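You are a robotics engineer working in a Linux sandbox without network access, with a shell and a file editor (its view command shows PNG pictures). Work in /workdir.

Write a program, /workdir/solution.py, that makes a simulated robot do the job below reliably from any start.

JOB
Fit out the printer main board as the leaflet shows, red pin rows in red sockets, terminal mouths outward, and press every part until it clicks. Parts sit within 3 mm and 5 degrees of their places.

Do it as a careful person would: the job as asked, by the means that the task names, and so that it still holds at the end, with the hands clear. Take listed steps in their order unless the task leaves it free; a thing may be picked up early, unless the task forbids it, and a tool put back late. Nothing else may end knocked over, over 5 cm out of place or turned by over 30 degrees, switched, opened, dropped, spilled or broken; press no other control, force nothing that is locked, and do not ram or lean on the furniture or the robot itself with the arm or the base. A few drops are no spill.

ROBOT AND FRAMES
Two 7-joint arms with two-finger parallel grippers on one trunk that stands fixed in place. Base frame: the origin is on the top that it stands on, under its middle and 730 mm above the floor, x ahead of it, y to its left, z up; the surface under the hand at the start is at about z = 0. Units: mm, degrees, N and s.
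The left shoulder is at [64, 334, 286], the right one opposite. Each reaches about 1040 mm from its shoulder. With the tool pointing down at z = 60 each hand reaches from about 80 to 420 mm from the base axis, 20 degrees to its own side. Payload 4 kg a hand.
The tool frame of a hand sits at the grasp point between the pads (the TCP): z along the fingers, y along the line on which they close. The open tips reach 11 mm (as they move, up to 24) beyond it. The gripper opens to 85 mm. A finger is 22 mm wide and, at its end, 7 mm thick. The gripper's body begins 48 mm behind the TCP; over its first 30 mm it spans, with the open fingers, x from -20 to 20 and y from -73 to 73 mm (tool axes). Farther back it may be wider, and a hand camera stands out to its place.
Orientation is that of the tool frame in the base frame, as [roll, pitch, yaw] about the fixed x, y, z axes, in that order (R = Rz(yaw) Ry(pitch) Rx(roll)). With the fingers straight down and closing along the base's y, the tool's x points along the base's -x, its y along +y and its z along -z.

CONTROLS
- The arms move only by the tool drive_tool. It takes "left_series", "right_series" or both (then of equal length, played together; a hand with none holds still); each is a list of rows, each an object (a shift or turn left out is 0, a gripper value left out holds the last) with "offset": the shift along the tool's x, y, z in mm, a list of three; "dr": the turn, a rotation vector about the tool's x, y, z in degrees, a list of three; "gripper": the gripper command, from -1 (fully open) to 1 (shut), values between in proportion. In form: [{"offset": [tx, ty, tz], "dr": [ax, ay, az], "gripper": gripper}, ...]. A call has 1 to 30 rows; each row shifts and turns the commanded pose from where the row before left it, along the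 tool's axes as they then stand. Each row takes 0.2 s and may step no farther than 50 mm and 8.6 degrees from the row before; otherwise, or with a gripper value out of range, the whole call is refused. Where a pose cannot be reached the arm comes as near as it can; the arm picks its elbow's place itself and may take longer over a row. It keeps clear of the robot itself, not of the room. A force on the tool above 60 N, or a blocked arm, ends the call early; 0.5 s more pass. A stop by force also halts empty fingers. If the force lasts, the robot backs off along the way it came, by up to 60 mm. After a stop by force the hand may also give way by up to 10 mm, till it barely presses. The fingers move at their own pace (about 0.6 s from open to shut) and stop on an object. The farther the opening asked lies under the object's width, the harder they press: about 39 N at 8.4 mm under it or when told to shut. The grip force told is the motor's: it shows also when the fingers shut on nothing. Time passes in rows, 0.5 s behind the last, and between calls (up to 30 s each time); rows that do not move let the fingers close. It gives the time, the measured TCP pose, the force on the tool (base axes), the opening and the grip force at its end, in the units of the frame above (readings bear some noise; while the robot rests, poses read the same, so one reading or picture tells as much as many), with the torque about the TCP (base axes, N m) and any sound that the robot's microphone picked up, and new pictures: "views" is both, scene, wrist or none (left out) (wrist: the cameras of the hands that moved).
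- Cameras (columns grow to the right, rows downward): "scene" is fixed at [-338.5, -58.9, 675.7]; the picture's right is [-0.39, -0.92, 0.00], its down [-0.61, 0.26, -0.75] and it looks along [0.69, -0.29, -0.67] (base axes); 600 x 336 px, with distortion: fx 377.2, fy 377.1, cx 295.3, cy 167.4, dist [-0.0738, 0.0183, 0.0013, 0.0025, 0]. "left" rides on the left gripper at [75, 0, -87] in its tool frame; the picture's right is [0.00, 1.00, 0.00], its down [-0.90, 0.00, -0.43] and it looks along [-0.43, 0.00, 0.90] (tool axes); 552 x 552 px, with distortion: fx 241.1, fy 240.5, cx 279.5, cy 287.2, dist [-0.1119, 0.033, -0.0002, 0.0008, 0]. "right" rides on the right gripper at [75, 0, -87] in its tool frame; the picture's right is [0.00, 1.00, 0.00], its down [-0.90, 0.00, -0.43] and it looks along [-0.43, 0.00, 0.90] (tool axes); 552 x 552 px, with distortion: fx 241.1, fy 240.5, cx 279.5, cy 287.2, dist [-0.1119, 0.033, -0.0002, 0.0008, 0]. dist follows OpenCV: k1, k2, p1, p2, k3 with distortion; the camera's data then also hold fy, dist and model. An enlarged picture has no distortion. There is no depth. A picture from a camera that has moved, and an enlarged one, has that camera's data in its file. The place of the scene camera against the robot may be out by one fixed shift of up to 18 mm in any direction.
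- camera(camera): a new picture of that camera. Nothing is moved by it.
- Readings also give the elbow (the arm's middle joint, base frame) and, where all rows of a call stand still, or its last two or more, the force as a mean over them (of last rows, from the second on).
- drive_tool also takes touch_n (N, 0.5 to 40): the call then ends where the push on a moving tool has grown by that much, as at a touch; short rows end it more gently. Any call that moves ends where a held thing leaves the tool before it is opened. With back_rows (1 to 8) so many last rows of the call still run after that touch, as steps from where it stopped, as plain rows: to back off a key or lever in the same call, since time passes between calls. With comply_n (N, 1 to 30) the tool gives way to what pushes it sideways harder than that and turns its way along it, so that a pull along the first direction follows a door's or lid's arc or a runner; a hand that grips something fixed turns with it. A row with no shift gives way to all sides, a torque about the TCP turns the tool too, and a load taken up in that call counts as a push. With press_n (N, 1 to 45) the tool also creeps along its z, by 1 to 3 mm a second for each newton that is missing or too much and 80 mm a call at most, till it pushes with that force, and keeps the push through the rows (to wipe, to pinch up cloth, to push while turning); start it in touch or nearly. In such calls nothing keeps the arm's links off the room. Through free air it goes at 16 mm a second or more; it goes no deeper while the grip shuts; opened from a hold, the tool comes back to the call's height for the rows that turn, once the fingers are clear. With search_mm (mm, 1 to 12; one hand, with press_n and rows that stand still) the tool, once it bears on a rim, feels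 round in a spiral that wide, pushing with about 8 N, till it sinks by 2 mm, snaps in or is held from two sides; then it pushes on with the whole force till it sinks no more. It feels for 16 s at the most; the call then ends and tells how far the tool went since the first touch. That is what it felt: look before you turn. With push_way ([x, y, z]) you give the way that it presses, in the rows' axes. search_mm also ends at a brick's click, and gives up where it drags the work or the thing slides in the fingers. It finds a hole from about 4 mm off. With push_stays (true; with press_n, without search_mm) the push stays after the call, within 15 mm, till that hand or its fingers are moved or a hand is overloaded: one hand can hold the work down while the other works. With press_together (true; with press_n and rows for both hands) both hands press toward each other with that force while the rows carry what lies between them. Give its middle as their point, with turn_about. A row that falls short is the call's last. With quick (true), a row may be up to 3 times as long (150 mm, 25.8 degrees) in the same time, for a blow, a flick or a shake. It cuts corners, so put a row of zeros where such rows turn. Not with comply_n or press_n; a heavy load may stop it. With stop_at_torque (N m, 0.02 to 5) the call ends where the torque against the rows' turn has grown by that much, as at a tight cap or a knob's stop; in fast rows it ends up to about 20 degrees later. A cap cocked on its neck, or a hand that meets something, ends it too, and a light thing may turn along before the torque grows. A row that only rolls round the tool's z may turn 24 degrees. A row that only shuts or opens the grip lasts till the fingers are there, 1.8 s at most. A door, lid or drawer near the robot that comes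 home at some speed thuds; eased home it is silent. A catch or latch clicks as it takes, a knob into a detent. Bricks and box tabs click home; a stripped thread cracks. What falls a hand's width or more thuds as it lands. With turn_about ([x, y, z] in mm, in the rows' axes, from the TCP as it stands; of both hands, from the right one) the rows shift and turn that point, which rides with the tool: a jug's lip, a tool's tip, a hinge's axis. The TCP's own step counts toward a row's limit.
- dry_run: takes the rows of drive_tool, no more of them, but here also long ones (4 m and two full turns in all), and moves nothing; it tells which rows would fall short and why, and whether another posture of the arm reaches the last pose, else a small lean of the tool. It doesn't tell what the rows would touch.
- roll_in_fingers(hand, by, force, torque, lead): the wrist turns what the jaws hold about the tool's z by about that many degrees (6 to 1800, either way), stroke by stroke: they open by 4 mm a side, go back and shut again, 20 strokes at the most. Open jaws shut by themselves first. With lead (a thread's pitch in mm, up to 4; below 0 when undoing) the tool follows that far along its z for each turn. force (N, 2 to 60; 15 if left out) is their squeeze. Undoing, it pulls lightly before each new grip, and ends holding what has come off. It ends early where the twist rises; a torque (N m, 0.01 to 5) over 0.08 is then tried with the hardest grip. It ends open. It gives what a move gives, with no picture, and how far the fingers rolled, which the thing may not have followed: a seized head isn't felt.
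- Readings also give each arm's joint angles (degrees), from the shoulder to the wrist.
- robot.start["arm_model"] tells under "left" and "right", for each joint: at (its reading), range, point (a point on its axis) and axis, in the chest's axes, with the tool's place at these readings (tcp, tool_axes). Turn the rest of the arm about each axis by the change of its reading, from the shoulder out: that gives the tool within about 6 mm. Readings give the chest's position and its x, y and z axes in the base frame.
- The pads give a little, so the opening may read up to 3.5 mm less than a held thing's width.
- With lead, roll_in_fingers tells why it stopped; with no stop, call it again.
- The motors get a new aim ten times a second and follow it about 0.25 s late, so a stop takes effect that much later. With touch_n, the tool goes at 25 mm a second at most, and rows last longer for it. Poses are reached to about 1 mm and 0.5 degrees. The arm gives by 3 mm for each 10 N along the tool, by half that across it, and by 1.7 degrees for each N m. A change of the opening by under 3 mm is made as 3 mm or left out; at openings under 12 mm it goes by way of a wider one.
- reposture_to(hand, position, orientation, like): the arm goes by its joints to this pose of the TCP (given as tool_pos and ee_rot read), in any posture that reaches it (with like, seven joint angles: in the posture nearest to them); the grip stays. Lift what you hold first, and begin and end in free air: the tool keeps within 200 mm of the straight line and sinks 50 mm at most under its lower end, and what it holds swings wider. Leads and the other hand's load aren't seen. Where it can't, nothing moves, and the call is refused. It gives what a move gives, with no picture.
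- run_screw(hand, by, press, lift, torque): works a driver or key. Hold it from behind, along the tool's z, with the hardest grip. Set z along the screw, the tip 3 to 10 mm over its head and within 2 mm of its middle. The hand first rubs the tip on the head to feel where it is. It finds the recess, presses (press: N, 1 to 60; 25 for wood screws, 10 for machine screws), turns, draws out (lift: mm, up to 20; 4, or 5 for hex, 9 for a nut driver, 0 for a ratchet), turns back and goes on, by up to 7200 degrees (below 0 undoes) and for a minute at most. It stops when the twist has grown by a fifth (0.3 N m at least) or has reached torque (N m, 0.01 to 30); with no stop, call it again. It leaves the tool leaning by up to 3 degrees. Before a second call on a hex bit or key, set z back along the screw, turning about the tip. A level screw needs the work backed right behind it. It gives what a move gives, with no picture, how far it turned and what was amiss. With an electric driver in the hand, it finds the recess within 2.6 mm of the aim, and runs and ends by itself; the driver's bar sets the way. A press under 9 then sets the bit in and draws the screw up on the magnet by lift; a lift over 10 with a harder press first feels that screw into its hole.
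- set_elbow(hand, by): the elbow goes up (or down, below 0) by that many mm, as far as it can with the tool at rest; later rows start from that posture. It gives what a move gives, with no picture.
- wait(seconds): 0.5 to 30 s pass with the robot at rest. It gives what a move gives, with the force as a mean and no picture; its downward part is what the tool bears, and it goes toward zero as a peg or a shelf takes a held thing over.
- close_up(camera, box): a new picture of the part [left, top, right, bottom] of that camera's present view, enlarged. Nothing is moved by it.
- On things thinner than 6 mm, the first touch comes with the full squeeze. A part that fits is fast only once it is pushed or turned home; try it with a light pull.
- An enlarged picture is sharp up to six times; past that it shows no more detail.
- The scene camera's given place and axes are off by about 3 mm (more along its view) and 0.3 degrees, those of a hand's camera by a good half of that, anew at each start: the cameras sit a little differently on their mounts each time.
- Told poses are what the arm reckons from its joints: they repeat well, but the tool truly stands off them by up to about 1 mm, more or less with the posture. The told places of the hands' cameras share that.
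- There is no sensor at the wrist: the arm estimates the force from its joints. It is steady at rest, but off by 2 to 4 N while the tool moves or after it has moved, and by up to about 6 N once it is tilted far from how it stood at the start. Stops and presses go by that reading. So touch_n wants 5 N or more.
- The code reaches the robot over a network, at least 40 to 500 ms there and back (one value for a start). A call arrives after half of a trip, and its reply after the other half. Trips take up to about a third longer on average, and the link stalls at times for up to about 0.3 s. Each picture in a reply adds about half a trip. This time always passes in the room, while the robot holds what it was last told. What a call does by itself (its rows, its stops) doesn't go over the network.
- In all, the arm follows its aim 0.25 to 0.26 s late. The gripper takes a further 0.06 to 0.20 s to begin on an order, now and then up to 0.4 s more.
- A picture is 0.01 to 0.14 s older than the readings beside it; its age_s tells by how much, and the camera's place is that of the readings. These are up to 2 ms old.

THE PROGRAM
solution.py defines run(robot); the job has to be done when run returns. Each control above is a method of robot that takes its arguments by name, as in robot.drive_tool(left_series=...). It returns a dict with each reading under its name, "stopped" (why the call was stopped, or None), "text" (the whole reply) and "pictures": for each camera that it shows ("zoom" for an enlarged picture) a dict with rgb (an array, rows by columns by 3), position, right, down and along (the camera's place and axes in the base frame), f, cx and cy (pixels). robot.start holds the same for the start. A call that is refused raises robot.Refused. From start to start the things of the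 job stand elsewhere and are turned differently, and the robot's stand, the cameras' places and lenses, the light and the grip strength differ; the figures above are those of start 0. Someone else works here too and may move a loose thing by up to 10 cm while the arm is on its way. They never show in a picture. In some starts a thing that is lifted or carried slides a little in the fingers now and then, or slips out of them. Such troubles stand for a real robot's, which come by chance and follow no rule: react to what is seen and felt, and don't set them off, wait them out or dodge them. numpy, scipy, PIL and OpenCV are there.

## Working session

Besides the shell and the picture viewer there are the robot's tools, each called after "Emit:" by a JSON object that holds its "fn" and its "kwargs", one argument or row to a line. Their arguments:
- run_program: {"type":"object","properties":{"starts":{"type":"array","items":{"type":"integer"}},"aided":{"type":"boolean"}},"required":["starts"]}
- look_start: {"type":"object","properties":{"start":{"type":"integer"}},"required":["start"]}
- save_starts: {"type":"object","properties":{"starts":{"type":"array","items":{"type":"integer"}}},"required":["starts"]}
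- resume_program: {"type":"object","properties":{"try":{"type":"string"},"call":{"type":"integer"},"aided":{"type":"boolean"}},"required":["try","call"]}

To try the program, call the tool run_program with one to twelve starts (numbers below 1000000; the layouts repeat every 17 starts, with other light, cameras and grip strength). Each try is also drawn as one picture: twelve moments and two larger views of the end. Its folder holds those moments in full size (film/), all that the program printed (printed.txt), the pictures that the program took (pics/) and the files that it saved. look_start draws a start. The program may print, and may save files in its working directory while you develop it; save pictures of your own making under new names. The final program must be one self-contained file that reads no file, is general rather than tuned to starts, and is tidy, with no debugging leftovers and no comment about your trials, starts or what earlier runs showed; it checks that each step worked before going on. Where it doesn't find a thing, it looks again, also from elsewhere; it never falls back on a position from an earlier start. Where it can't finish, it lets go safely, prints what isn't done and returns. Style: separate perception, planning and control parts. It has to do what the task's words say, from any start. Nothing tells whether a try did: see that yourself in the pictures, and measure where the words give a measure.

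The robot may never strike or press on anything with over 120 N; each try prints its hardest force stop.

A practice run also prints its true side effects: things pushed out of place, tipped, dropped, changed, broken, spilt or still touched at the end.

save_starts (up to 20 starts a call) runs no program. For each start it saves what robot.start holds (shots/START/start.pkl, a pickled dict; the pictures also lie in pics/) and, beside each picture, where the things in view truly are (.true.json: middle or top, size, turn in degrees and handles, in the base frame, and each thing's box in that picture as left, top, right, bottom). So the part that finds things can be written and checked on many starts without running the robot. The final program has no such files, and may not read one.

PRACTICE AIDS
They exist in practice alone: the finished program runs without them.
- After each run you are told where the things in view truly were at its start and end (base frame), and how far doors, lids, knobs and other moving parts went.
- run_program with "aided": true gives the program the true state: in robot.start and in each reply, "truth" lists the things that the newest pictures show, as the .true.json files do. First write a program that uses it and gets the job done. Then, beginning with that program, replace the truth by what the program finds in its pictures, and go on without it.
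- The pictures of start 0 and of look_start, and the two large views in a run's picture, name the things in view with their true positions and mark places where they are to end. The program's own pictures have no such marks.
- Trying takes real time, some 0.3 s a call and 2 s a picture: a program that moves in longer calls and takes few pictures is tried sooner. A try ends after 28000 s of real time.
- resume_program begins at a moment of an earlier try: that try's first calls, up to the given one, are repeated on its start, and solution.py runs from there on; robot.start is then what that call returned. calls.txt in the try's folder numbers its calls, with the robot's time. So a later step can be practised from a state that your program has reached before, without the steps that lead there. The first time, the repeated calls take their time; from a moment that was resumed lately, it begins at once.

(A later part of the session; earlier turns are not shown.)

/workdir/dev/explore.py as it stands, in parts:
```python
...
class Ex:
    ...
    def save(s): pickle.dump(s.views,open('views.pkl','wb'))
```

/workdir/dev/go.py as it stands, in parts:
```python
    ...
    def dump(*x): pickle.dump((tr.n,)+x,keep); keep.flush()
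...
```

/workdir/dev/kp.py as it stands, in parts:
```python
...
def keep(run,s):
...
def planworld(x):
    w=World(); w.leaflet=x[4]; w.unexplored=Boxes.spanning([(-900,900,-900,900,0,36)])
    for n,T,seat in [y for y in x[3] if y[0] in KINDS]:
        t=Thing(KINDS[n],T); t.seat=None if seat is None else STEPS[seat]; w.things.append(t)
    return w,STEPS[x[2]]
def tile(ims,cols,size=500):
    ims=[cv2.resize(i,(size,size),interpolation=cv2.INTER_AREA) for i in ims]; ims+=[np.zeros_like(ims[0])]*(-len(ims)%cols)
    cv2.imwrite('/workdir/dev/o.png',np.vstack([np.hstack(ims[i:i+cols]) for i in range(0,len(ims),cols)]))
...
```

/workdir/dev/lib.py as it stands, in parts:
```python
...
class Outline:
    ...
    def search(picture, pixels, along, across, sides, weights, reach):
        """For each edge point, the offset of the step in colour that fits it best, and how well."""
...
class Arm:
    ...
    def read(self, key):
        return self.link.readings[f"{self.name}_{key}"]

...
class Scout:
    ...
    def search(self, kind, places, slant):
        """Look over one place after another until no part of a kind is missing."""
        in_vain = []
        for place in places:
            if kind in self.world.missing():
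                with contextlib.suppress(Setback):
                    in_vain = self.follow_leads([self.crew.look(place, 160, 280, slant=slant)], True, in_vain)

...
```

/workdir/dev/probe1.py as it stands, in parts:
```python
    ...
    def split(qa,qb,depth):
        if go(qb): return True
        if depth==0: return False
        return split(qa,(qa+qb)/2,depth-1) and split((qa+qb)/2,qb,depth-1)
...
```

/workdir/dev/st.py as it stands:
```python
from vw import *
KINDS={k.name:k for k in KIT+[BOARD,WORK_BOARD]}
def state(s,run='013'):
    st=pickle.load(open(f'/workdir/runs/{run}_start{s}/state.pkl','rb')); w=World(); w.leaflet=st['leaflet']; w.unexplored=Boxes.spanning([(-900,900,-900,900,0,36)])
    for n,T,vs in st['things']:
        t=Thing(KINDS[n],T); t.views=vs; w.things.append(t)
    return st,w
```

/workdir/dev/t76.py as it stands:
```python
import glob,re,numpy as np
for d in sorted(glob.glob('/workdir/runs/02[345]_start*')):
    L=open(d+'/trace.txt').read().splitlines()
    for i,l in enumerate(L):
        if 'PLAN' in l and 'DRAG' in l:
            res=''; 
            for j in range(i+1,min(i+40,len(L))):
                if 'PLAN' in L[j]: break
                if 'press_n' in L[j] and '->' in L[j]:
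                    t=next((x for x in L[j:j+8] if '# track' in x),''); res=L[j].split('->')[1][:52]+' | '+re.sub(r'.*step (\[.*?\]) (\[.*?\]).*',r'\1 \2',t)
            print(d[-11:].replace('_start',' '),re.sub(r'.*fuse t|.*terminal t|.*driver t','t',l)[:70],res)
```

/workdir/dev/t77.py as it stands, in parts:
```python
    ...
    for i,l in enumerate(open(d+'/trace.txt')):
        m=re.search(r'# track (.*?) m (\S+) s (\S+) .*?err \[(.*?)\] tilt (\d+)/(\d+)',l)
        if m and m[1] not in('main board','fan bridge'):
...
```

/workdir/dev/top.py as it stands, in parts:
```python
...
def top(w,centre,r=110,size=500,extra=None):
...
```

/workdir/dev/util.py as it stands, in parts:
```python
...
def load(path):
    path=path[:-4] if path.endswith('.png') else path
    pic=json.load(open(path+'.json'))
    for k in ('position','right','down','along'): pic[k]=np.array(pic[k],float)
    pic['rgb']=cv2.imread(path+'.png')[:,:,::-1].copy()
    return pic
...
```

```bash
cd /workdir/dev; sed -i 's/02\[345\]/02[3456]/' t76.py; python3 t76.py | cut -c1-210; ls ../runs/027_start1023/pics | grep zoom.png | tail -30 | tr '\n' ' '
```

```text
023 18 t78 l DRAG 4mm 60deg w0 s85 -20>-20 [363  23] c70.1 [356.  10.  25.] 1 
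023 18 t87 l DRAG 4mm 60deg w0 s93 -20>-20 [363  24] c74.3 [355.  10.  25.] 1  p[ 259.4 -249.4   54.2] F[-4.  2.  7.] gap 0.0  | [-12.83, -0.73, 5.47] [-0.3, 48.5, 6.4]
023 18 t87 l DRAG 12mm 40deg w0 s78 -12>-12 [368  16] c73.2 [356.  12.  25.]   p[ 262.5 -255.8   52.8] F[-1.2 -0.1  3.8] gap 0.0  | [0.56, -0.2, -0.59] [-0.5, -0.5, 0.0]
023 18 t74 l DRAG 10mm 60deg w0 s84 -20>-20 [368  16] c78.9 [358.  14.  25.]   p[ 261.1 -258.6   51.4] F[0.7 1.7 6.7] gap 0.0  | [0.93, 0.45, -0.44] [0.7, -0.4, -0.7]
023 19 t87 l DRAG 25mm 0deg w0 s96 12>12 [ 431 -149] c67.7 [ 458. -133.    2.  p[ 211.6 -430.    30.4] F[2.3 0.3 6.2] gap 0.0  | [0.04, -0.2, 1.73] [-0.3, 0.9, 0.2]
023 21 t87 r DRAG 25mm 0deg w0 s97 -12>-12 [496  58] c66.7 [503.  72.  14.] 4  p[ 376.7 -313.8   37.4] F[3.2 4.3 5.6] gap 0.0  | [-1.32, 0.31, 2.08] [0.3, -0.7, -0.2]
023 28 t87 l DRAG 25mm 0deg w0 s85 -12>-12 [ 423 -153] c66.6 [ 416. -125.      p[ 182.7 -397.2   31.2] F[0.1 0.1 6.6] gap 0.0  | [-1.47, 0.36, -3.21] [1.9, -0.3, 0.2]
023 28 t87 l DRAG 12mm 0deg w0 s85 -12>-12 [ 417 -146] c66.3 [ 418. -149.      p[ 182.7 -389.4   31. ] F[ 0.4 -0.6  5.9] gap 0.0  | [0.4, 0.27, -1.51] [1.7, 0.0, 0.2]
023 28 t87 l DRAG 3mm 20deg w0 s89 -20>-20 [ 420 -145] c67.6 [ 409. -143.      p[ 183.4 -390.3   31.6] F[-2.1  1.3  6.7] gap 0.0  | [1.44, 0.19, 0.34] [0.6, -6.2, -1.2]
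023 28 t87 l DRAG 3mm 20deg w0 s82 -32>-32 [ 417 -148] c67.6 [ 410. -145.      p[ 191.1 -385.1   31.7] F[-2.3 -2.1  4.5] gap 0.0  | [-1.77, -0.03, 0.01] [0.5, 7.5, 0.6]
023 28 t87 l DRAG 3mm 20deg w0 s89 -20>-20 [ 420 -145] c67.6 [ 409. -143.      p[ 184.5 -390.4   31.3] F[-1.1  1.5  7.2] gap 0.0  | [4.12, 0.34, -2.49] [1.4, -12.3, -0.3]
023 28 t87 l DRAG 2mm 20deg w0 s80 -32>-32 [ 417 -152] c67.6 [ 413. -147.      p[ 189.  -387.6   31.2] F[-2.4 -0.1  7.8] gap 0.0  | [-2.13, -0.17, 0.39] [1.0, 9.9, 1.5]
023 28 t87 l DRAG 4mm 20deg w0 s74 -32>-32 [ 418 -153] c67.7 [ 410. -146.     
023 28 t87 l DRAG 4mm 20deg w0 s74 -32>-32 [ 418 -153] c71.7 [ 410. -146.      p[ 190.3 -388.3   31.4] F[-2.   1.1  7. ] gap 0.0  | [-1.15, -0.2, 0.65] [-0.1, 7.6, 1.2]
023 28 t87 l DRAG 3mm 20deg w0 s75 -20>-20 [ 416 -152] c70.9 [ 411. -146.     
023 28 t87 l DRAG 3mm 20deg w0 s75 -20>-20 [ 416 -151] c74.8 [ 411. -145.      p[ 188.2 -389.    31.6] F[-2.8 -0.2  6.6] gap 0.0  | [-0.14, 0.18, -1.46] [0.6, 2.8, 0.1]
023 28 t87 l DRAG 12mm 0deg w0 s79 -12>-12 [ 410 -143] c74.1 [ 412. -145.      p[ 186.8 -381.4   31.1] F[-1.4 -2.1  5.8] gap 0.0  | [0.69, -0.03, -0.95] [-0.5, -0.3, 0.3]
023 28 t87 l DRAG 12mm 0deg w0 s79 -12>-12 [ 422 -147] c74.1 [ 405. -136.      p[ 190.6 -391.7   30.5] F[-3.8  4.1  5.4] gap 0.0  | [2.57, -0.33, 2.04] [-0.7, 0.3, 0.6]
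023 28 t87 l DRAG 4mm 20deg w0 s70 -20>-20 [ 412 -147] c74.7 [ 413. -139.      p[ 193.3 -383.9   31.5] F[-0.8 -1.8  5.8] gap 0.0  | [-2.03, 0.03, -0.41] [0.6, 4.9, 0.1]
023 28 t87 l DRAG 12mm 0deg w0 s77 -12>-12 [ 422 -139] c74.1 [ 410. -138.      p[ 201.1 -387.4   30.9] F[-4.6  1.2  6.6] gap 0.0  | [0.51, 0.02, -1.77] [-0.2, -0.3, 0.5]
023 28 t87 l DRAG 12mm 0deg w0 s77 -12>-12 [ 411 -145] c73.9 [ 419. -132.      p[ 193.7 -385.8   30.8] F[ 1.5 -0.8  7.1] gap 0.0  | [-3.62, -0.27, 0.96] [-0.6, 0.0, 0.6]
023 28 t87 l DRAG 12mm 0deg w0 s77 -12>-12 [ 413 -155] c74.2 [ 411. -134.      p[ 187.3 -392.1   30.6] F[0.6 1.8 6.2] gap 0.0  | [-2.0, -0.42, 1.97] [-0.6, 0.2, 0.7]
023 32 t87 l DRAG 8mm 30deg w0 s92 32>32 [443 117] c74.5 [444. 123.   2.] 4s 
023 32 t87 l DRAG 8mm 30deg w0 s92 32>32 [443 116] c78.0 [444. 123.   2.] 2s 
023 32 t87 l DRAG 5mm 30deg w0 s92 32>32 [453 115] c81.4 [444. 123.   2.] 2s 
023 32 t87 l DRAG 8mm 30deg w0 s92 32>32 [443 116] c86.1 [444. 123.   2.] 3s 
023 32 t87 l DRAG 5mm 30deg w0 s92 32>32 [453 116] c89.4 [444. 123.   2.] 2s 
023 32 t87 l DRAG 8mm 30deg w0 s92 32>32 [443 117] c94.2 [445. 123.   2.] 2s 
023 32 t87 l DRAG 5mm 30deg w0 s92 32>32 [453 116] c97.4 [444. 123.   2.] 2s 
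023 32 t87 l DRAG 5mm 30deg w0 s92 32>32 [453 116] c101.3 [444. 123.   2.] 2s 
024 28 t87 l DRAG 25mm 0deg w0 s85 -12>-12 [ 423 -153] c66.6 [ 416. -125.      p[ 183.6 -398.    31. ] F[-0.1  1.3  6.9] gap 0.0  | [-1.81, 0.1, -0.67] [1.7, 0.2, 0.3]
024 32 t87 l DRAG 5mm 30deg w0 s92 32>32 [453 116] c73.4 [444. 123.   2.] 4s  p[ 401.2 -224.    31. ] F[-3.   2.5  7.8] gap 0.0  | 
024 32 t87 r DRAG 2mm 30deg w0 s118 32>32 [452 114] c74.1 [450. 123.   2.] 5s  p[ 404.3 -228.1   30.7] F[ 2.4 -1.   6.9] gap 0.0  | 
024 32 t87 l DRAG 2mm 20deg w0 s94 32>32 [452 116] c72.8 [448. 124.   2.] 5s  p[ 402.9 -224.2   31.2] F[-3.7  0.4  5.4] gap 0.0  | 
024 32 t87 l DRAG 3mm 20deg w0 s96 32>32 [450 115] c76.2 [449. 124.   2.] 5s  p[ 402.6 -223.8   30.9] F[-0.6 -0.3  4.9] gap 0.0  | 
024 45 t87 l DRAG 25mm 0deg w0 s85 -12>-12 [ 423 -153] c67.0 [ 416. -124.      p[ 185.3 -396.6   30. ] F[2.6 2.8 7.1] gap 0.0  | [-2.56, -0.29, -0.81] [-0.2, -1.3, 1.2]
025 53 t87 l DRAG 12mm 0deg w0 s98 12>12 [ 441 -140] c67.6 [ 458. -133.    2. 
025 53 t87 l DRAG 25mm 0deg w0 s98 12>12 [ 430 -148] c71.6 [ 457. -131.    2.  p[ 214.9 -428.9   30. ] F[5.2 0.6 7.2] gap 0.0  | 
025 54 t87 l DRAG 12mm 0deg w0 s79 12>12 [404 -77] c65.6 [395. -66.  14.] 7s  p[ 220.2 -337.9   42.5] F[2.  0.9 6. ] gap 0.0  | 
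025 54 t87 l DRAG 12mm 0deg w0 s97 -12>-12 [401 -77] c69.6 [396. -67.  14.] 6  p[ 215.4 -327.2   42.9] F[4.  2.7 6.7] gap 0.0  | [-9.61, 0.05, -4.21] [-0.3, 0.2, 0.7]
025 54 t87 l DRAG 12mm 0deg w0 s97 -12>-12 [399 -78] c73.6 [395. -68.  14.] 6  p[ 213.7 -327.    43.4] F[2.7 3.6 6.3] gap 0.0  | [-9.68, 0.07, -5.53] [-0.6, 0.1, 0.3]
025 54 t87 l DRAG 12mm 0deg w0 s97 -12>-12 [399 -79] c77.6 [395. -69.  14.] 7  p[ 208.7 -326.9   42.5] F[-1.3  3.1  5.2] gap 0.0  | [-1.69, -0.39, 1.81] [1.2, 5.9, 0.1]
025 55 t87 r DRAG 25mm 0deg w0 s97 -12>-12 [495  58] c66.9 [502.  72.  14.] 5  p[ 378.1 -313.7   37.4] F[6.9 5.4 7.5] gap 0.0  | [-1.23, 0.11, 2.18] [0.0, 0.5, -0.2]
025 62 t87 l DRAG 25mm 0deg w0 s85 -12>-12 [ 423 -152] c65.9 [ 417. -123.      p[ 182.4 -397.6   30.6] F[0.4 1.1 8. ] gap 0.0  | [1.93, -0.01, -2.78] [0.1, -0.3, -0.7]
025 66 t87 l DRAG 8mm 30deg w0 s92 32>32 [443 118] c75.1 [444. 124.   2.] 3s  p[ 396.2 -217.7   29.9] F[0.6 0.  5.8] gap 0.0  | 
025 66 t87 l DRAG 14mm 40deg w0 s109 32>32 [424 111] c72.0 [437. 127.   2.] 3  p[ 386.9 -212.    30. ] F[ 2.7 -0.1  7. ] gap 0.0  | 
025 66 t87 l DRAG 3mm 20deg w0 s109 32>32 [427 113] c68.3 [427. 126.   2.] 3s  p[ 387.8 -211.5   30.2] F[ 2.3 -0.3  7.3] gap 0.0  | 
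025 66 t87 l DRAG 12mm 0deg w0 s116 32>32 [414 112] c71.4 [424. 122.   2.] 2s  p[ 378.7 -205.6   30. ] F[ 2.6 -0.8  6.5] gap 0.0  | 
026 72 t87 r DRAG 25mm 0deg w0 s97 -12>-12 [495  58] c66.8 [502.  72.  14.] 5  p[ 376.2 -313.1   37.8] F[8.5 4.6 6.7] gap 0.0  | [-1.41, -0.08, 1.35] [0.0, -0.5, 0.2]
026 79 t87 l DRAG 25mm 0deg w0 s85 -12>-12 [ 423 -153] c66.8 [ 416. -125.      p[ 183.1 -395.9   30.8] F[3.4 1.  8.1] gap 0.0  | [-0.96, -0.1, -0.43] [-0.4, -0.2, -0.2]
026 83 t87 l DRAG 8mm 30deg w0 s92 32>32 [443 116] c73.9 [445. 123.   2.] 3s  p[ 395.4 -218.2   31. ] F[-1.5 -3.2  6. ] gap 0.0  | 
026 83 t87 l DRAG 3mm 20deg w0 s106 32>32 [439 113] c73.2 [440. 123.   2.] 5s  p[ 395.3 -218.8   30.7] F[-1.6  0.3  6. ] gap 0.0  | 
026 83 t87 r DRAG 16mm 13deg w0 s118 32>32 [424 114] c78.9 [437. 125.   2.] 3  p[ 389.1 -210.2   31. ] F[ 2.1 -1.7  6.9] gap 0.0  | 
026 83 t87 l DRAG 2mm 20deg w0 s111 32>32 [427 112] c68.7 [426. 124.   2.] 3s  p[ 388.2 -211.9   30.7] F[-2.7  1.   7.8] gap 0.0  | 
026 83 t87 l DRAG 4mm 20deg w0 s111 32>32 [423 112] c72.6 [426. 124.   2.] 4s  p[ 386.5 -209.5   30.6] F[ 0.4 -1.5  6.5] gap 0.0  | 
026 83 t87 r DRAG 4mm 20deg w0 s116 32>32 [423 113] c73.7 [424. 126.   2.] 2s  p[ 389.  -210.5   30.6] F[0.6 3.7 7.9] gap 0.0  | 
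463_zoom.png 468_zoom.png 479_zoom.png 489_zoom.png 496_zoom.png 506_zoom.png 511_zoom.png 521_zoom.png 526_zoom.png 536_zoom.png 541_zoom.png 551_zoom.png 556_zoom.png 566_zoom.png 571_zoom.png 581_zoom.png 586_zoom.png 596_zoom.png 601_zoom.png 611_zoom.png 616_zoom.png 626_zoom.png 631_zoom.png 641_zoom.png 646_zoom.png 656_zoom.png 661_zoom.png 671_zoom.png 674_zoom.png 680_zoom.png 
```

```bash
cd /workdir; python3 - <<'EOF'
from PIL import Image, ImageDraw
ns=[496,506,511,521,526,536,541,551,556,566,571,581,611,616,674,680]
S=Image.new('RGB',(1280,1280))
for i,n in enumerate(ns):
    im=Image.open(f'runs/027_start1023/pics/{n}_zoom.png').convert('RGB').resize((320,320)); ImageDraw.Draw(im).text((4,4),str(n),fill=(255,0,255)); S.paste(im,(i%4*320,i//4*320))
S.save('dev/o.png')
EOF
sed -n '490,560p' runs/027_start1023/calls.txt | awk '{printf "%s:%s(%s) ", $1,$4,$2}'; grep -n "DRAG" -A14 runs/025_start54/trace.txt | sed -n 16,34p | cut -c1-250
```

```text
490:reposture_to(1186.3) 491:close_up(1186.7) 492:reposture_to(1188.8) 493:drive_tool(1189.9) 494:drive_tool(1191.9) 495:drive_tool(1195.2) 496:drive_tool(1197.0) 497:drive_tool(1198.6) 498:camera(1198.9) 499:reposture_to(1203.1) 500:reposture_to(1204.2) 501:close_up(1204.5) 502:camera(1205.2) 503:reposture_to(1213.9) 504:camera(1214.2) 505:reposture_to(1217.0) 506:close_up(1217.4) 507:reposture_to(1219.5) 508:drive_tool(1220.5) 509:drive_tool(1222.6) 510:drive_tool(1226.0) 511:drive_tool(1227.8) 512:drive_tool(1229.4) 513:camera(1229.7) 514:reposture_to(1234.1) 515:reposture_to(1235.2) 516:close_up(1235.5) 517:camera(1236.2) 518:reposture_to(1245.3) 519:camera(1245.6) 520:reposture_to(1248.5) 521:close_up(1248.8) 522:reposture_to(1251.0) 523:drive_tool(1252.0) 524:drive_tool(1254.0) 525:drive_tool(1257.5) 526:drive_tool(1259.4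) 527:drive_tool(1261.0) 528:camera(1261.3) 529:reposture_to(1265.5) 530:reposture_to(1266.6) 531:close_up(1267.0) 532:camera(1267.6) 533:reposture_to(1275.6) 534:camera(1275.9) 535:reposture_to(1278.7) 536:close_up(1279.0) 537:reposture_to(1281.2) 538:drive_tool(1282.2) 539:drive_tool(1284.2) 540:drive_tool(1287.6) 541:drive_tool(1289.5) 542:drive_tool(1291.1) 543:camera(1291.4) 544:reposture_to(1295.6) 545:reposture_to(1296.7) 546:close_up(1297.0) 547:camera(1297.7) 548:reposture_to(1307.2) 549:camera(1307.5) 550:reposture_to(1310.4) 551:close_up(1310.7) 552:reposture_to(1312.8) 553:drive_tool(1313.9) 554:drive_tool(1316.1) 555:drive_tool(1319.3) 556:drive_tool(1321.1) 557:drive_tool(1322.7) 558:camera(1323.0) 559:reposture_to(1327.4) 560:reposture_to(1328.5) --
1080:  # PLAN yellow fuse yellow fuse t87 l DRAG 12mm 0deg w0 s97 -12>-12 [401 -77] c69.6 [396. -67.  14.] 6s
1081-659 t1461.5 r5740 reposture l   -> p[ 222.3 -322.8   72.9] F[-0.8  0.7 -0.8] gap 0.0 
1082-660 t1461.5 r5741 close_up l  {'box': [238, 220, 330, 312]} -> p[ 222.3 -322.8   72.9] F[-0.8  0.7 -0.8] gap 0.0 
1083-    {'5.92 times; it has an f, cx and cy of its own': ''}
1084-  # track yellow fuse m 0.96 s 0.71  step [0.46, 0.05, 1.06] [0.2, 0.2, 0.4] err [-0.11  0.05  0.25] tilt 87/87 pre [ 1.   -0.3   0.17] tilt 87/87
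1085-661 t1462.5 r5743 drive_too l 1 rows [-1.21 -0.18  0.19] g[] {'touch_n': 9.0} -> p[ 221.3 -322.2   73.6] F[ 0.2 -0.6 -1.4] gap 0.0 
1086-662 t1464.3 r5747 drive_too l 6 rows [ 4.98 -0.18 23.48] g[] {'touch_n': 9.0} -> p[ 221.7 -322.2   49.8] F[ 1.5  0.  -0.1] gap 0.0 
1087-663 t1467.3 r5757 drive_too l 12 rows [ 2.49 -0.09 11.74] g[] {'touch_n': 6.0} -> p[ 221.6 -322.6   43.2] F[-0.1  0.6  1.1] gap 0.0 stopped in row 11 (left hand): the force on the tool changed by as much as was asked; the commanded pose now lies
1088-    {'stopped in row 11 (left hand)': "the force on the tool changed by as much as was asked; the commanded pose now lies on the row's line, as far along as the tool got"}
1089-664 t1468.9 r5765 drive_too l 5 rows [-8.46  7.1   1.83] g[] {'press_n': 7.0, 'push_way': [0.20791169081775931, -1.224646799147353e-16, 0.9781476007338056]} -> p[ 215.4 -327.2   42.9] F[4.  2.7 6.7] gap 0.0 
1090-665 t1470.3 r5770 drive_too l 4 rows [ -6.32   0.   -29.72] g[]  -> p[ 211.2 -327.1   68. ] F[-1.   0.4 -3.5] gap 0.0 
1091-666 t1470.3 r5772 close_up l  {'box': [238, 225, 330, 317]} -> p[ 211.2 -327.1   68. ] F[-1.   0.4 -3.5] gap 0.0 
1092-    {'5.93 times; it has an f, cx and cy of its own': ''}
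1093-  # track yellow fuse m 0.95 s 0.73  step [-9.61, 0.05, -4.21] [-0.3, 0.2, 0.7] err [-0.73  0.88  0.02] tilt 86/87 pre [-10.27  -3.4    0.17] tilt 87/87
1094-  # SETBACK the yellow fuse did not come along with the finger tips
--
1098:  # PLAN yellow fuse yellow fuse t87 l DRAG 12mm 0deg w0 s97 -12>-12 [399 -78] c73.6 [395. -68.  14.] 6s
1099-668 t1478.1 r5798 reposture l   -> p[ 221.1 -323.5   74. ] F[-0.6  0.6  0.6] gap 0.0 
```

View /workdir/dev/o.png

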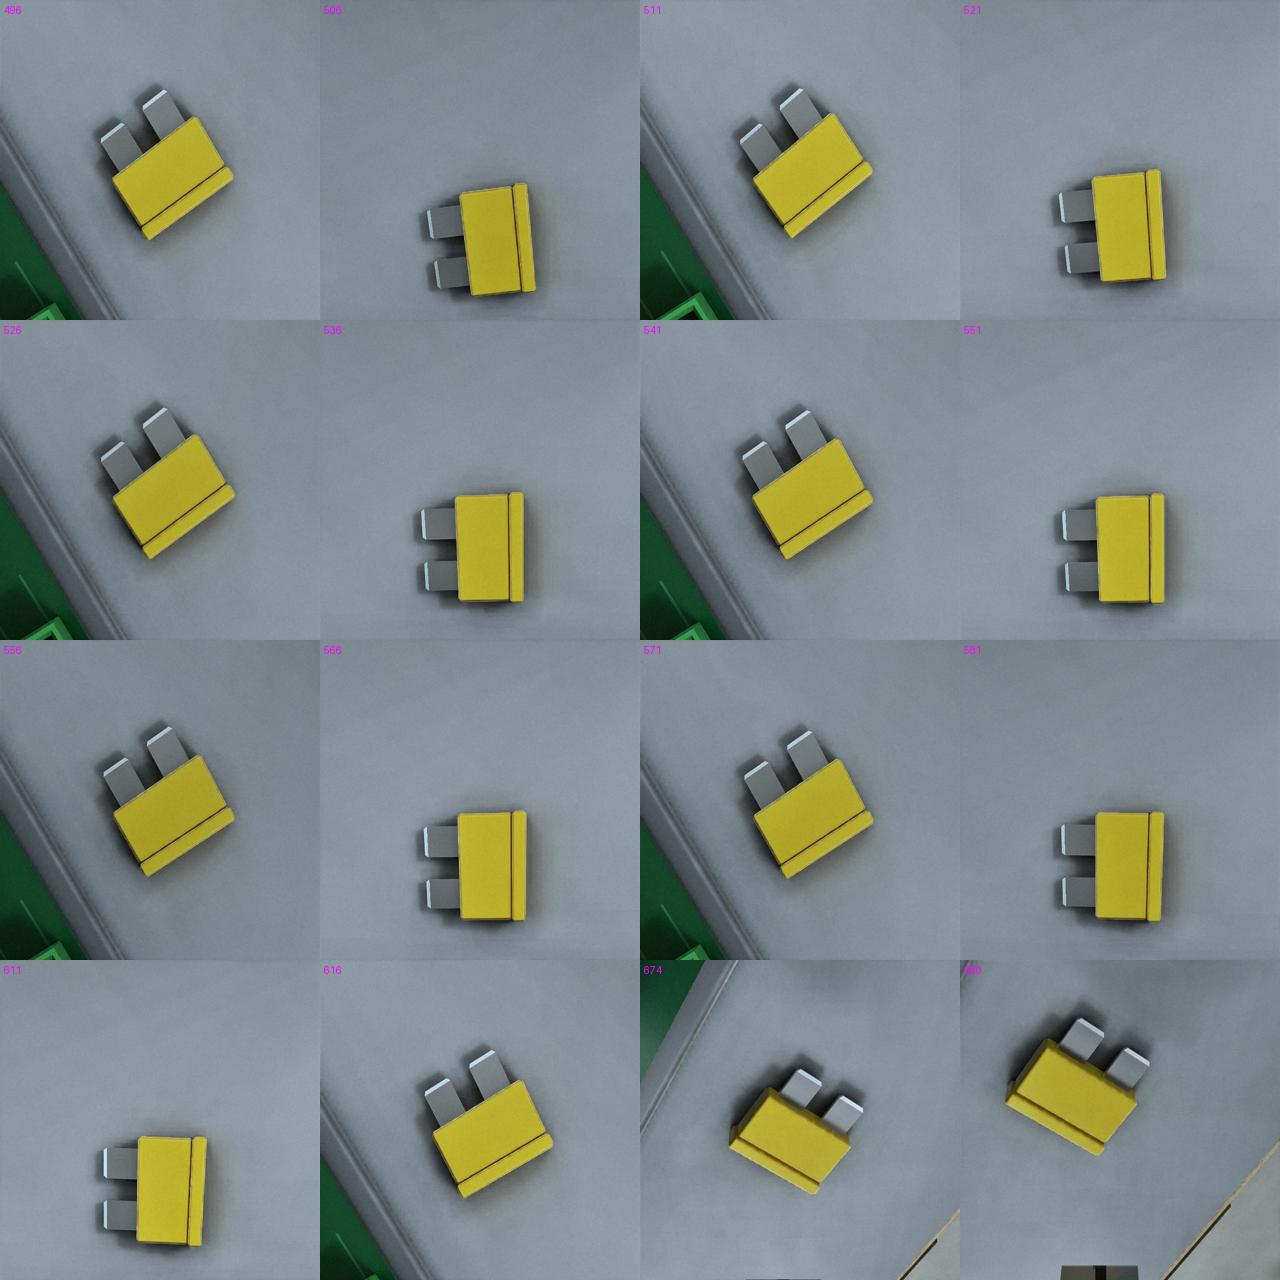

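```bash
cd /workdir/dev; cat t68.py; echo ----; cat t_plan.py | head -60; echo ----; grep -n "PLAN yellow" ../runs/025_start54/trace.txt ../runs/026_start71/trace.txt ../runs/02[34]_start{20,37}/trace.txt 2>/dev/null | cut -c1-200; ls -t | head -20 | tr '\n' ' '
```

```text
from top import *
from kp import planworld
for f in ('pl_49_395.pkl','pl_32_383.pkl'):
  for lee in (0,1.5,3):
    w,seat=planworld(pickle.load(open(f,'rb'))); c=Crew(Fake(15),w); w.leeway=lee; t=Planner(c,seat).next_transfer(); print(f,lee,t and desc(t))
----
from st import *
from fake import Fake
import time
def world(s):
    out,leaf=pickle.load(open(f'/workdir/dev/worlds/{s}.pkl','rb')); w=World(); w.leaflet=leaf; w.unexplored=Boxes.spanning([(-900,900,-900,900,0,36)])
    for n,T in out:
        t=Thing(KINDS[n],T)
        if all(np.linalg.norm(t.middle-x.middle)>5 for x in w.all(t.kind)): w.things.append(t)
    return w
def lean(T): return np.degrees(np.arccos(min(1,-T[2,2])))*(1 if T[2,0]>0 else -1)
def desc(t):
    g=t.grip.hold; return 't%.0f %s w%.0f s%.0f %.0f>%.0f %s c%.1f'%(np.degrees(np.arccos(np.clip(t.part.pose[2,2],-1,1))),t.arm.name[0]+("" if t.grip.square else " DRAG %.0fmm %.0fdeg"%(distance_between(t.pick.tool,t.put.tool),angle_between(t.pick.tool,t.put.tool)) if isinstance(t,Drag) else " ROUGH tl%.0f"%np.degrees(np.arcsin(t.pick.tool[2,1]))),t.grip.width,np.degrees(np.arccos(min(1,-g[2,2]))),lean(t.pick.tool),lean(t.put.tool),t.seat.carrier.name[-5:] if t.seat else apply(inverse(BENCH),t.goal[:3,3])[:2].round().astype(int),t.cost)
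def play(s,w,quiet=False):
    c=Crew(Fake(s),w); t00=time.time(); n=0; worst=0
    for seat in STEPS:
        out=[]; bad=False
        if not [x for x in w.loose() if x.kind is seat.kind]: continue
        for k in range(8):
            t0=time.time(); t=Planner(c,seat).next_transfer(); worst=max(worst,time.time()-t0)
            if not t:
                bad=True; out.append('NONE '+str([(apply(inverse(BENCH),x.middle).round(),round(np.degrees(np.arccos(np.clip(x.pose[2,2],-1,1))))) for x in w.all(seat.kind) if not x.seat])); break
            n+=1; bad|=bool(t.seat) and t.cost>(23 if seat.slant>45 else 10)
            with w.supposing(t.part,shift(z=-500)):
                way=t.arm.reach.path(t.pick.posture,t.put.posture,c.obstacles(t.arm)+w.unexplored,hand_boxes(t.grip.width)+t.part.kind.solid.at(t.grip.hold))
            top=max(t.arm.reach.kin.forward(q)[2][0][2,3] for q in way) if way else -1; bad|=top<0 or top>220 or not t.grip.square
            out.append(('' if t.part.kind is seat.kind else t.part.kind.name+' ')+desc(t)+' p%d/%.0f %.0fs'%(len(way or []),top,time.time()-t0))
            if t.seat is seat: t.part.pose=t.goal; t.part.seat=seat; break
            t.part.pose=t.goal if t.seat else w.settled(t.part.kind,laid_flat(t.part.kind,t.goal))
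        if not quiet or bad or len(out)>3: print(s,seat.kind.name[:6],' | '.join(out),flush=True)
    print(s,'transfers',n,'time %.0f worst %.0f'%(time.time()-t00,worst),flush=True)
if __name__=='__main__':
    for s in sys.argv[1:]:
        if s!='q': play(int(s),world(s),'q' in sys.argv)
----
../runs/025_start54/trace.txt:1050:  # PLAN yellow fuse yellow fuse t87 l DRAG 12mm 0deg w0 s79 12>12 [404 -77] c65.6 [395. -66.  14.] 7s
../runs/025_start54/trace.txt:1080:  # PLAN yellow fuse yellow fuse t87 l DRAG 12mm 0deg w0 s97 -12>-12 [401 -77] c69.6 [396. -67.  14.] 6s
../runs/025_start54/trace.txt:1098:  # PLAN yellow fuse yellow fuse t87 l DRAG 12mm 0deg w0 s97 -12>-12 [399 -78] c73.6 [395. -68.  14.] 6s
../runs/025_start54/trace.txt:1116:  # PLAN yellow fuse yellow fuse t87 l DRAG 12mm 0deg w0 s97 -12>-12 [399 -79] c77.6 [395. -69.  14.] 7s
../runs/025_start54/trace.txt:1150:  # PLAN yellow fuse yellow fuse t179 l ROUGH tl0 w20 s179 -0>-0 [221  20] c35.3 [382. -70.  22.] 1s
../runs/025_start54/trace.txt:1173:  # PLAN yellow fuse yellow fuse t87 l w19 s82 4>-2 [397 -72] c26.8 [221.  20.  14.] 2s
../runs/025_start54/trace.txt:1216:  # PLAN yellow fuse yellow fuse t179 l ROUGH tl0 w20 s179 -0>-0 [141  60] c34.5 [222.  19.  22.] 1s
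../runs/025_start54/trace.txt:1239:  # PLAN yellow fuse yellow fuse t87 l w19 s82 -4>2 [183  69] c26.7 [142.  60.  14.] 3s
../runs/025_start54/trace.txt:1282:  # PLAN yellow fuse yellow fuse t179 l w19 s158 -22>59 [574 -73] c32.4 [181.  58.  22.] 1s
../runs/025_start54/trace.txt:1311:  # PLAN yellow fuse yellow fuse t87 r w19 s23 64>-22 board c13.6 [581. -80.  14.] 1s
../runs/026_start71/trace.txt:791:  # PLAN yellow fuse yellow fuse t87 l w19 s90 3>3 [395 -72] c31.0 [396. -67.  14.] 3s
../runs/026_start71/trace.txt:818:  # PLAN yellow fuse yellow fuse t87 r w19 s30 57>-30 board c14.0 [402. -79.  14.] 0s
../runs/023_start20/trace.txt:676:  # PLAN yellow fuse yellow fuse t87 l w19 s90 -3>-3 [187  57] c33.1 [395. -66.  14.] 2s
../runs/023_start20/trace.txt:700:  # PLAN yellow fuse yellow fuse t87 r w19 s82 -4>2 [554   9] c27.1 [181.  64.  14.] 3s
../runs/023_start20/trace.txt:728:  # PLAN yellow fuse yellow fuse t87 r w19 s23 64>-22 board c13.6 [561.   2.  14.] 1s
o.png t76.py solution_027.py mon.txt lib.py stub.py build.py e15.py __pycache__ e14.py src_bak11 t77.py t75.py e13.py twin.pkl t74.py t73.py t72.py t71.py t70.py 
```

```bash
cd /workdir/dev; cat kp.py; cat top.py; cat fake.py
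```

```text
from st import *
def keep(run,s):
    f=open(glob.glob(f'/workdir/runs/*{run}_start{s}/keep.pkl')[-1],'rb'); out=[]
    def fat(v): v.rgb=cv2.imdecode(v.rgb,1); return v
    while True:
        try: x=list(pickle.load(f))
        except (EOFError,pickle.UnpicklingError): return out
        if x[1]=='track': fat(x[4])
        if x[1]=='rec': [fat(v) for v in x[4]]
        out.append(x)
def planworld(x):
    w=World(); w.leaflet=x[4]; w.unexplored=Boxes.spanning([(-900,900,-900,900,0,36)])
    for n,T,seat in [y for y in x[3] if y[0] in KINDS]:
        t=Thing(KINDS[n],T); t.seat=None if seat is None else STEPS[seat]; w.things.append(t)
    return w,STEPS[x[2]]
def tile(ims,cols,size=500):
    ims=[cv2.resize(i,(size,size),interpolation=cv2.INTER_AREA) for i in ims]; ims+=[np.zeros_like(ims[0])]*(-len(ims)%cols)
    cv2.imwrite('/workdir/dev/o.png',np.vstack([np.hstack(ims[i:i+cols]) for i in range(0,len(ims),cols)]))
def crop(im,v,p,r,zoom=2):
    c=v.project(p)*zoom; h=int(r*v.scale(p)*zoom); return cv2.getRectSubPix(im,(2*h,2*h),(float(c[0]),float(c[1])))
if __name__=='__main__':
    # kp.py run start n[:kindprefix] ... 
    K=keep(sys.argv[1],sys.argv[2]); ims=[]
    for a in sys.argv[3:]:
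        n,_,k=a.partition(':'); raw=k.endswith('!'); k=k.rstrip('!')
        for x in K:
            if x[0]!=int(n) or x[1]=='plan' or not x[2].startswith(k): continue
            kind=KINDS[x[2]]; pose=x[-3]
            for v in [x[4]] if x[1]=='track' else x[4]:
                im=show(kind.shape,moved(pose,9999*Z*raw),v,3); im=crop(im,v,apply(pose,kind.shape.middle),min(kind.shape.radius*1.2+8,60),3)
                im=cv2.resize(im,(500,500),interpolation=cv2.INTER_AREA); cv2.putText(im,'%s %s'%(n,x[2]),(4,16),0,0.55,(255,255,0),2); ims.append(im)
            break
    tile(ims,3 if len(ims)!=4 else 2)
from t_plan import *
def top(w,centre,r=110,size=500,extra=None):
    im=np.full((size,size,3),235,np.uint8); k=size/2/r
    def px(p): q=apply(inverse(BENCH),p); return np.stack([(q[...,0]-centre[0])*k+size/2,size/2-(q[...,1]-centre[1])*k],-1)
    def draw(B,col,fill=True):
        for i in range(len(B)):
            h=cv2.convexHull(px(B[i:i+1].corners()).astype(np.float32)).astype(np.int32)
            cv2.fillPoly(im,[h],col) if fill else cv2.polylines(im,[h],True,col,1)
    draw(w.the(WORK_BOARD).solid[:1],(200,200,200)); draw(w.the(WORK_BOARD).solid[1:],(120,120,120)); draw(w.leaflet[:1],(255,200,200),False)
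    low=w.leaflet[:1].corners(); low=low[low[:,2]<60]; cv2.polylines(im,[cv2.convexHull(px(low).astype(np.float32)).astype(np.int32)],True,(255,0,0),1)
    C={RED:(0,0,220),YELLOW:(0,210,230),LIME:(60,200,60),GREEN:(40,100,20),ORANGE:(0,120,255),BLUE:(255,100,0),NAVY:(120,30,0),BLACK:(20,20,20),GREY:(130,130,130),WHITE:(255,255,255),GOLD:(0,170,200)}
    for t in w.things:
        if t.kind is WORK_BOARD: continue
        B=t.kind.shape.boxes.at(t.pose)
        for i in np.argsort([B[i:i+1].corners()[:,2].max() for i in range(len(B))]): draw(B[i:i+1],C[t.kind.shape.colours[i]])
    if extra is not None: draw(extra,(200,0,200),False)
    for g in range(-300,900,50):
        cv2.putText(im,str(g),(int((g-centre[0])*k+size/2),size-4),0,0.4,(0,0,0)); cv2.putText(im,str(g),(2,int(size/2-(g-centre[1])*k)),0,0.4,(0,0,0))
    return im
if __name__=='__main__':
    ims=[]
    for s,kind,i in ((2,YELLOW_FUSE,0),(11,YELLOW_FUSE,0),(11,RED_FUSE,0),(15,RED_FUSE,0),(9,DRIVER,None),(4,RED_FUSE,0)):
        w=world(s); p=w.all(kind)[i] if i is not None else max(w.all(kind),key=lambda t:apply(inverse(BENCH),t.middle)[1])
        im=top(w,apply(inverse(BENCH),p.middle),90,460); cv2.putText(im,'%s %s z%.0f'%(s,kind.name,p.middle[2]),(40,16),0,0.6,(0,0,0),2); ims.append(im)
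    cv2.imwrite('/workdir/dev/o.png',np.vstack([np.hstack(ims[:3]),np.hstack(ims[3:])]))
import sys; sys.path.insert(0,'/workdir/dev')
from lib import *
import pickle,json,glob
class Fake:
    """kinematic stand-in for dry checks"""
    class Refused(Exception): pass
    def __init__(s,n):
        s.start=pickle.load(open(f'/workdir/shots/{n}/start.pkl','rb')); th={}
        for f in glob.glob(f'/workdir/shots/{n}/pics/*.true.json'):
            for t in json.load(open(f))['things']: th[t['name'],tuple(t['centre'])]=t
        s.start['truth']=list(th.values()); s.r={k:v for k,v in s.start.items() if k not in('pictures',)}; s.r.update(stopped=None,text='')
        s.reach={h:Reach(Kinematics(s.start['arm_model'][h],np.array(s.start['chest position']))) for h in HANDS}; s.n=0
    def set(s,h,q):
        T=s.reach[h].kin.forward(q)[2][0]; s.r[h+'_joint angles']=np.degrees(q); s.r[h+'_tool_pos']=T[:3,3]; s.r[h+'_ee_rot']=Rotation.from_matrix(T[:3,:3]).as_euler('xyz',degrees=True)
    def T(s,h): return frame(Rotation.from_euler('xyz',s.r[h+'_ee_rot'],degrees=True).as_matrix(),s.r[h+'_tool_pos'])
    def reposture_to(s,hand,position,orientation,like): s.n+=1; s.set(hand,np.radians(like)); return dict(s.r)
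    def drive_tool(s,**k):
        for h in HANDS:
            for row in k.get(h+'_series',[]):
                if 'gripper' in row: s.r[h+'_finger_gap']=42.5*(1-row['gripper'])
                if 'offset' in row:
                    T=s.T(h)@frame(Rotation.from_rotvec(row['dr'],degrees=True).as_matrix(),row['offset']); s.set(h,s.reach[h].follow(np.radians(s.r[h+'_joint angles']),T))
        return dict(s.r)
    def close_up(s,camera,box):
        C=s.T(camera)@CAMERA_MOUNT
        return {'text':'','pictures':{'zoom':dict(rgb=np.zeros((8,8,3),np.uint8),f=500,cx=4,cy=4,position=C[:3,3],right=C[:3,0],down=C[:3,1],along=C[:3,2])}}
```

```bash
cd /workdir/dev; export OMP_NUM_THREADS=1; cat > t80.py <<'EOF'
from top import *
from kp import *
import re
# save all plan states whose planned transfer was a drag or rough
os_=[]
for d in sorted(glob.glob('/workdir/runs/02[3456]_start*')):
    L=open(d+'/trace.txt').read().splitlines(); P=[l for l in L if '# PLAN' in l]
    if not any('DRAG' in l or 'ROUGH' in l for l in P): continue
    run,s=re.search(r'(\d+)_start(\d+)',d).groups()
    f=open(d+'/keep.pkl','rb'); K=[]
    while True:
        try: x=pickle.load(f)
        except Exception: break
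        if x[1]=='plan': K.append(x)
    assert len(K)==len(P)
    os_+=[(run,int(s),x,l.strip()) for x,l in zip(K,P) if 'DRAG' in l or 'ROUGH' in l]
pickle.dump(os_,open('hard.pkl','wb'))
seen=set(); ims=[]
for i,(run,s,x,l) in enumerate(os_):
    if 'DRAG' in l and s%17 not in seen:
        seen.add(s%17); w,seat=planworld(x); u=[float(a) for a in re.findall(r'\[(.*?)\]',l)[1].split()]
        im=top(w,u,75,420); cv2.putText(im,'%d: %s %d %s'%(i,run,s,seat.kind.name),(40,16),0,0.6,(0,0,0),2); ims.append(im)
print(len(os_),len(ims)); tile(ims,3,420)
for i,(run,s,x,l) in enumerate(os_):
    if 'ROUGH' in l: print(i,run,s,s%17,l[7:110])
EOF
python3 t80.py
```

```text
91 6
4 023 18 1 red fuse red fuse t132 l ROUGH tl0 w22 s132 -0>-0 [219  27] c40.1 [357.  15.  32.] 2s
6 023 21 4 stepper driver stepper driver t107 l ROUGH tl0 w30 s104 -12>-12 [144  77] c35.9 [  22. -129.    9.] 3s
8 023 21 4 red fuse red fuse t180 r ROUGH tl0 w6 s180 0>0 [549   1] c35.6 [499.  60.  22.] 1s
9 023 22 5 stepper driver stepper driver t107 l ROUGH tl-0 w28 s104 36>36 [111  27] c35.7 [64. 92.  9.] 4s
10 023 22 5 stepper driver stepper driver t107 l ROUGH tl12 w26 s91 -27>-27 [230  20] c44.8 [ 245. -131.    9.] 4s
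11 023 24 7 stepper driver stepper driver t104 l ROUGH tl-0 w24 s104 -0>-0 [171  33] c35.3 [ 139. -115.    7.] 1s
28 023 30 13 stepper driver stepper driver t104 l ROUGH tl-0 w26 s102 -36>-36 [165  33] c37.0 [ 174. -140.    7.] 7s
29 023 30 13 stepper driver stepper driver t180 l ROUGH tl12 w26 s163 -17>-17 [260  24] c38.2 [ 199. -115.   11.] 4s
30 023 31 14 stepper driver stepper driver t68 l ROUGH tl0 w26 s57 -12>-12 [122  85] c36.0 [ 93. 144.  13.] 2s
39 023 33 16 orange terminal orange terminal t9 r ROUGH tl12 w24 s43 -38>-38 [381 -37] c37.9 [ 396. -118.   34.] 3s
40 024 26 9 stepper driver stepper driver t104 l ROUGH tl12 w30 s110 -12>-12 [166  89] c38.4 [103. 137.   7.] 2s
41 024 28 11 stepper driver stepper driver t107 l ROUGH tl-0 w30 s104 12>12 [169  64] c35.7 [147. -25.  21.] 2s
43 024 29 12 stepper driver stepper driver t104 l ROUGH tl-0 w24 s104 -0>-0 [236  71] c35.5 [214. -22.  19.] 2s
48 024 32 15 red fuse red fuse t87 r ROUGH tl-0 w26 s87 0>0 [582  10] c38.1 [448. 124.   2.] 1s
50 024 47 13 stepper driver stepper driver t104 l ROUGH tl-0 w26 s103 -24>-24 [169  37] c36.7 [ 175. -140.    7.] 6s
51 024 47 13 stepper driver stepper driver t180 l ROUGH tl12 w26 s163 -17>-17 [265  27] c37.9 [ 201. -115.   11.] 4s
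54 025 54 3 stepper driver stepper driver t104 l ROUGH tl0 w34 s110 12>12 [191  76] c38.4 [315.  12.  30.] 3s
59 025 54 3 yellow fuse yellow fuse t179 l ROUGH tl0 w20 s179 -0>-0 [221  20] c35.3 [382. -70.  22.] 1s
60 025 54 3 yellow fuse yellow fuse t179 l ROUGH tl0 w20 s179 -0>-0 [141  60] c34.5 [222.  19.  22.] 1s
62 025 55 4 red fuse red fuse t179 l ROUGH tl0 w6 s156 24>24 [548   0] c35.5 [499.  61.  21.] 1s
63 025 56 5 stepper driver stepper driver t107 l ROUGH tl0 w28 s104 36>36 [113  26] c35.4 [64. 91.  9.] 4s
64 025 58 7 stepper driver stepper driver t104 l ROUGH tl-0 w24 s104 0>0 [166  34] c35.3 [ 138. -114.    7.] 2s
66 025 64 13 stepper driver stepper driver t104 l ROUGH tl0 w26 s103 -24>-24 [165  35] c36.8 [ 174. -140.    7.] 7s
67 025 64 13 stepper driver stepper driver t180 l ROUGH tl12 w26 s163 -17>-17 [161  26] c38.3 [ 200. -115.   11.] 3s
68 025 64 13 orange terminal orange terminal t90 l ROUGH tl0 w24 s68 48>48 [368 -42] c38.0 [ 360. -127.    6.] 3s
71 025 66 15 red fuse green terminal t90 l ROUGH tl0 w24 s90 0>0 [218  71] c77.6 [382. 100.  18.] 2s
75 026 72 4 red fuse red fuse t180 r ROUGH tl0 w6 s180 -0>-0 [548   0] c35.7 [498.  60.  21.] 1s
76 026 73 5 stepper driver stepper driver t107 l ROUGH tl-0 w28 s104 36>36 [111  46] c35.5 [63. 91.  9.] 2s
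77 026 78 10 orange terminal orange terminal t90 l ROUGH tl0 w24 s90 -0>-0 [211  23] c35.9 [152. -33.  18.] 1s
78 026 79 11 stepper driver stepper driver t107 r ROUGH tl-0 w30 s101 48>48 [532 -80] c36.5 [ 348. -198.    9.] 3s
80 026 80 12 stepper driver stepper driver t104 l ROUGH tl-0 w24 s104 0>0 [231  75] c35.4 [214. -21.  19.] 1s
81 026 81 13 stepper driver stepper driver t104 l ROUGH tl-0 w26 s102 -36>-36 [268  15] c36.9 [ 175. -140.    7.] 4s
82 026 81 13 stepper driver stepper driver t180 l ROUGH tl12 w26 s163 -17>-17 [263  24] c38.2 [ 202. -115.   11.] 4s
83 026 81 13 orange terminal orange terminal t90 l ROUGH tl0 w24 s73 36>36 [390 -64] c37.2 [ 361. -129.   10.] 4s
90 026 83 15 red fuse red fuse t87 l ROUGH tl0 w22 s87 -0>-0 [228  72] c37.4 [424. 126.   2.] 1s
```

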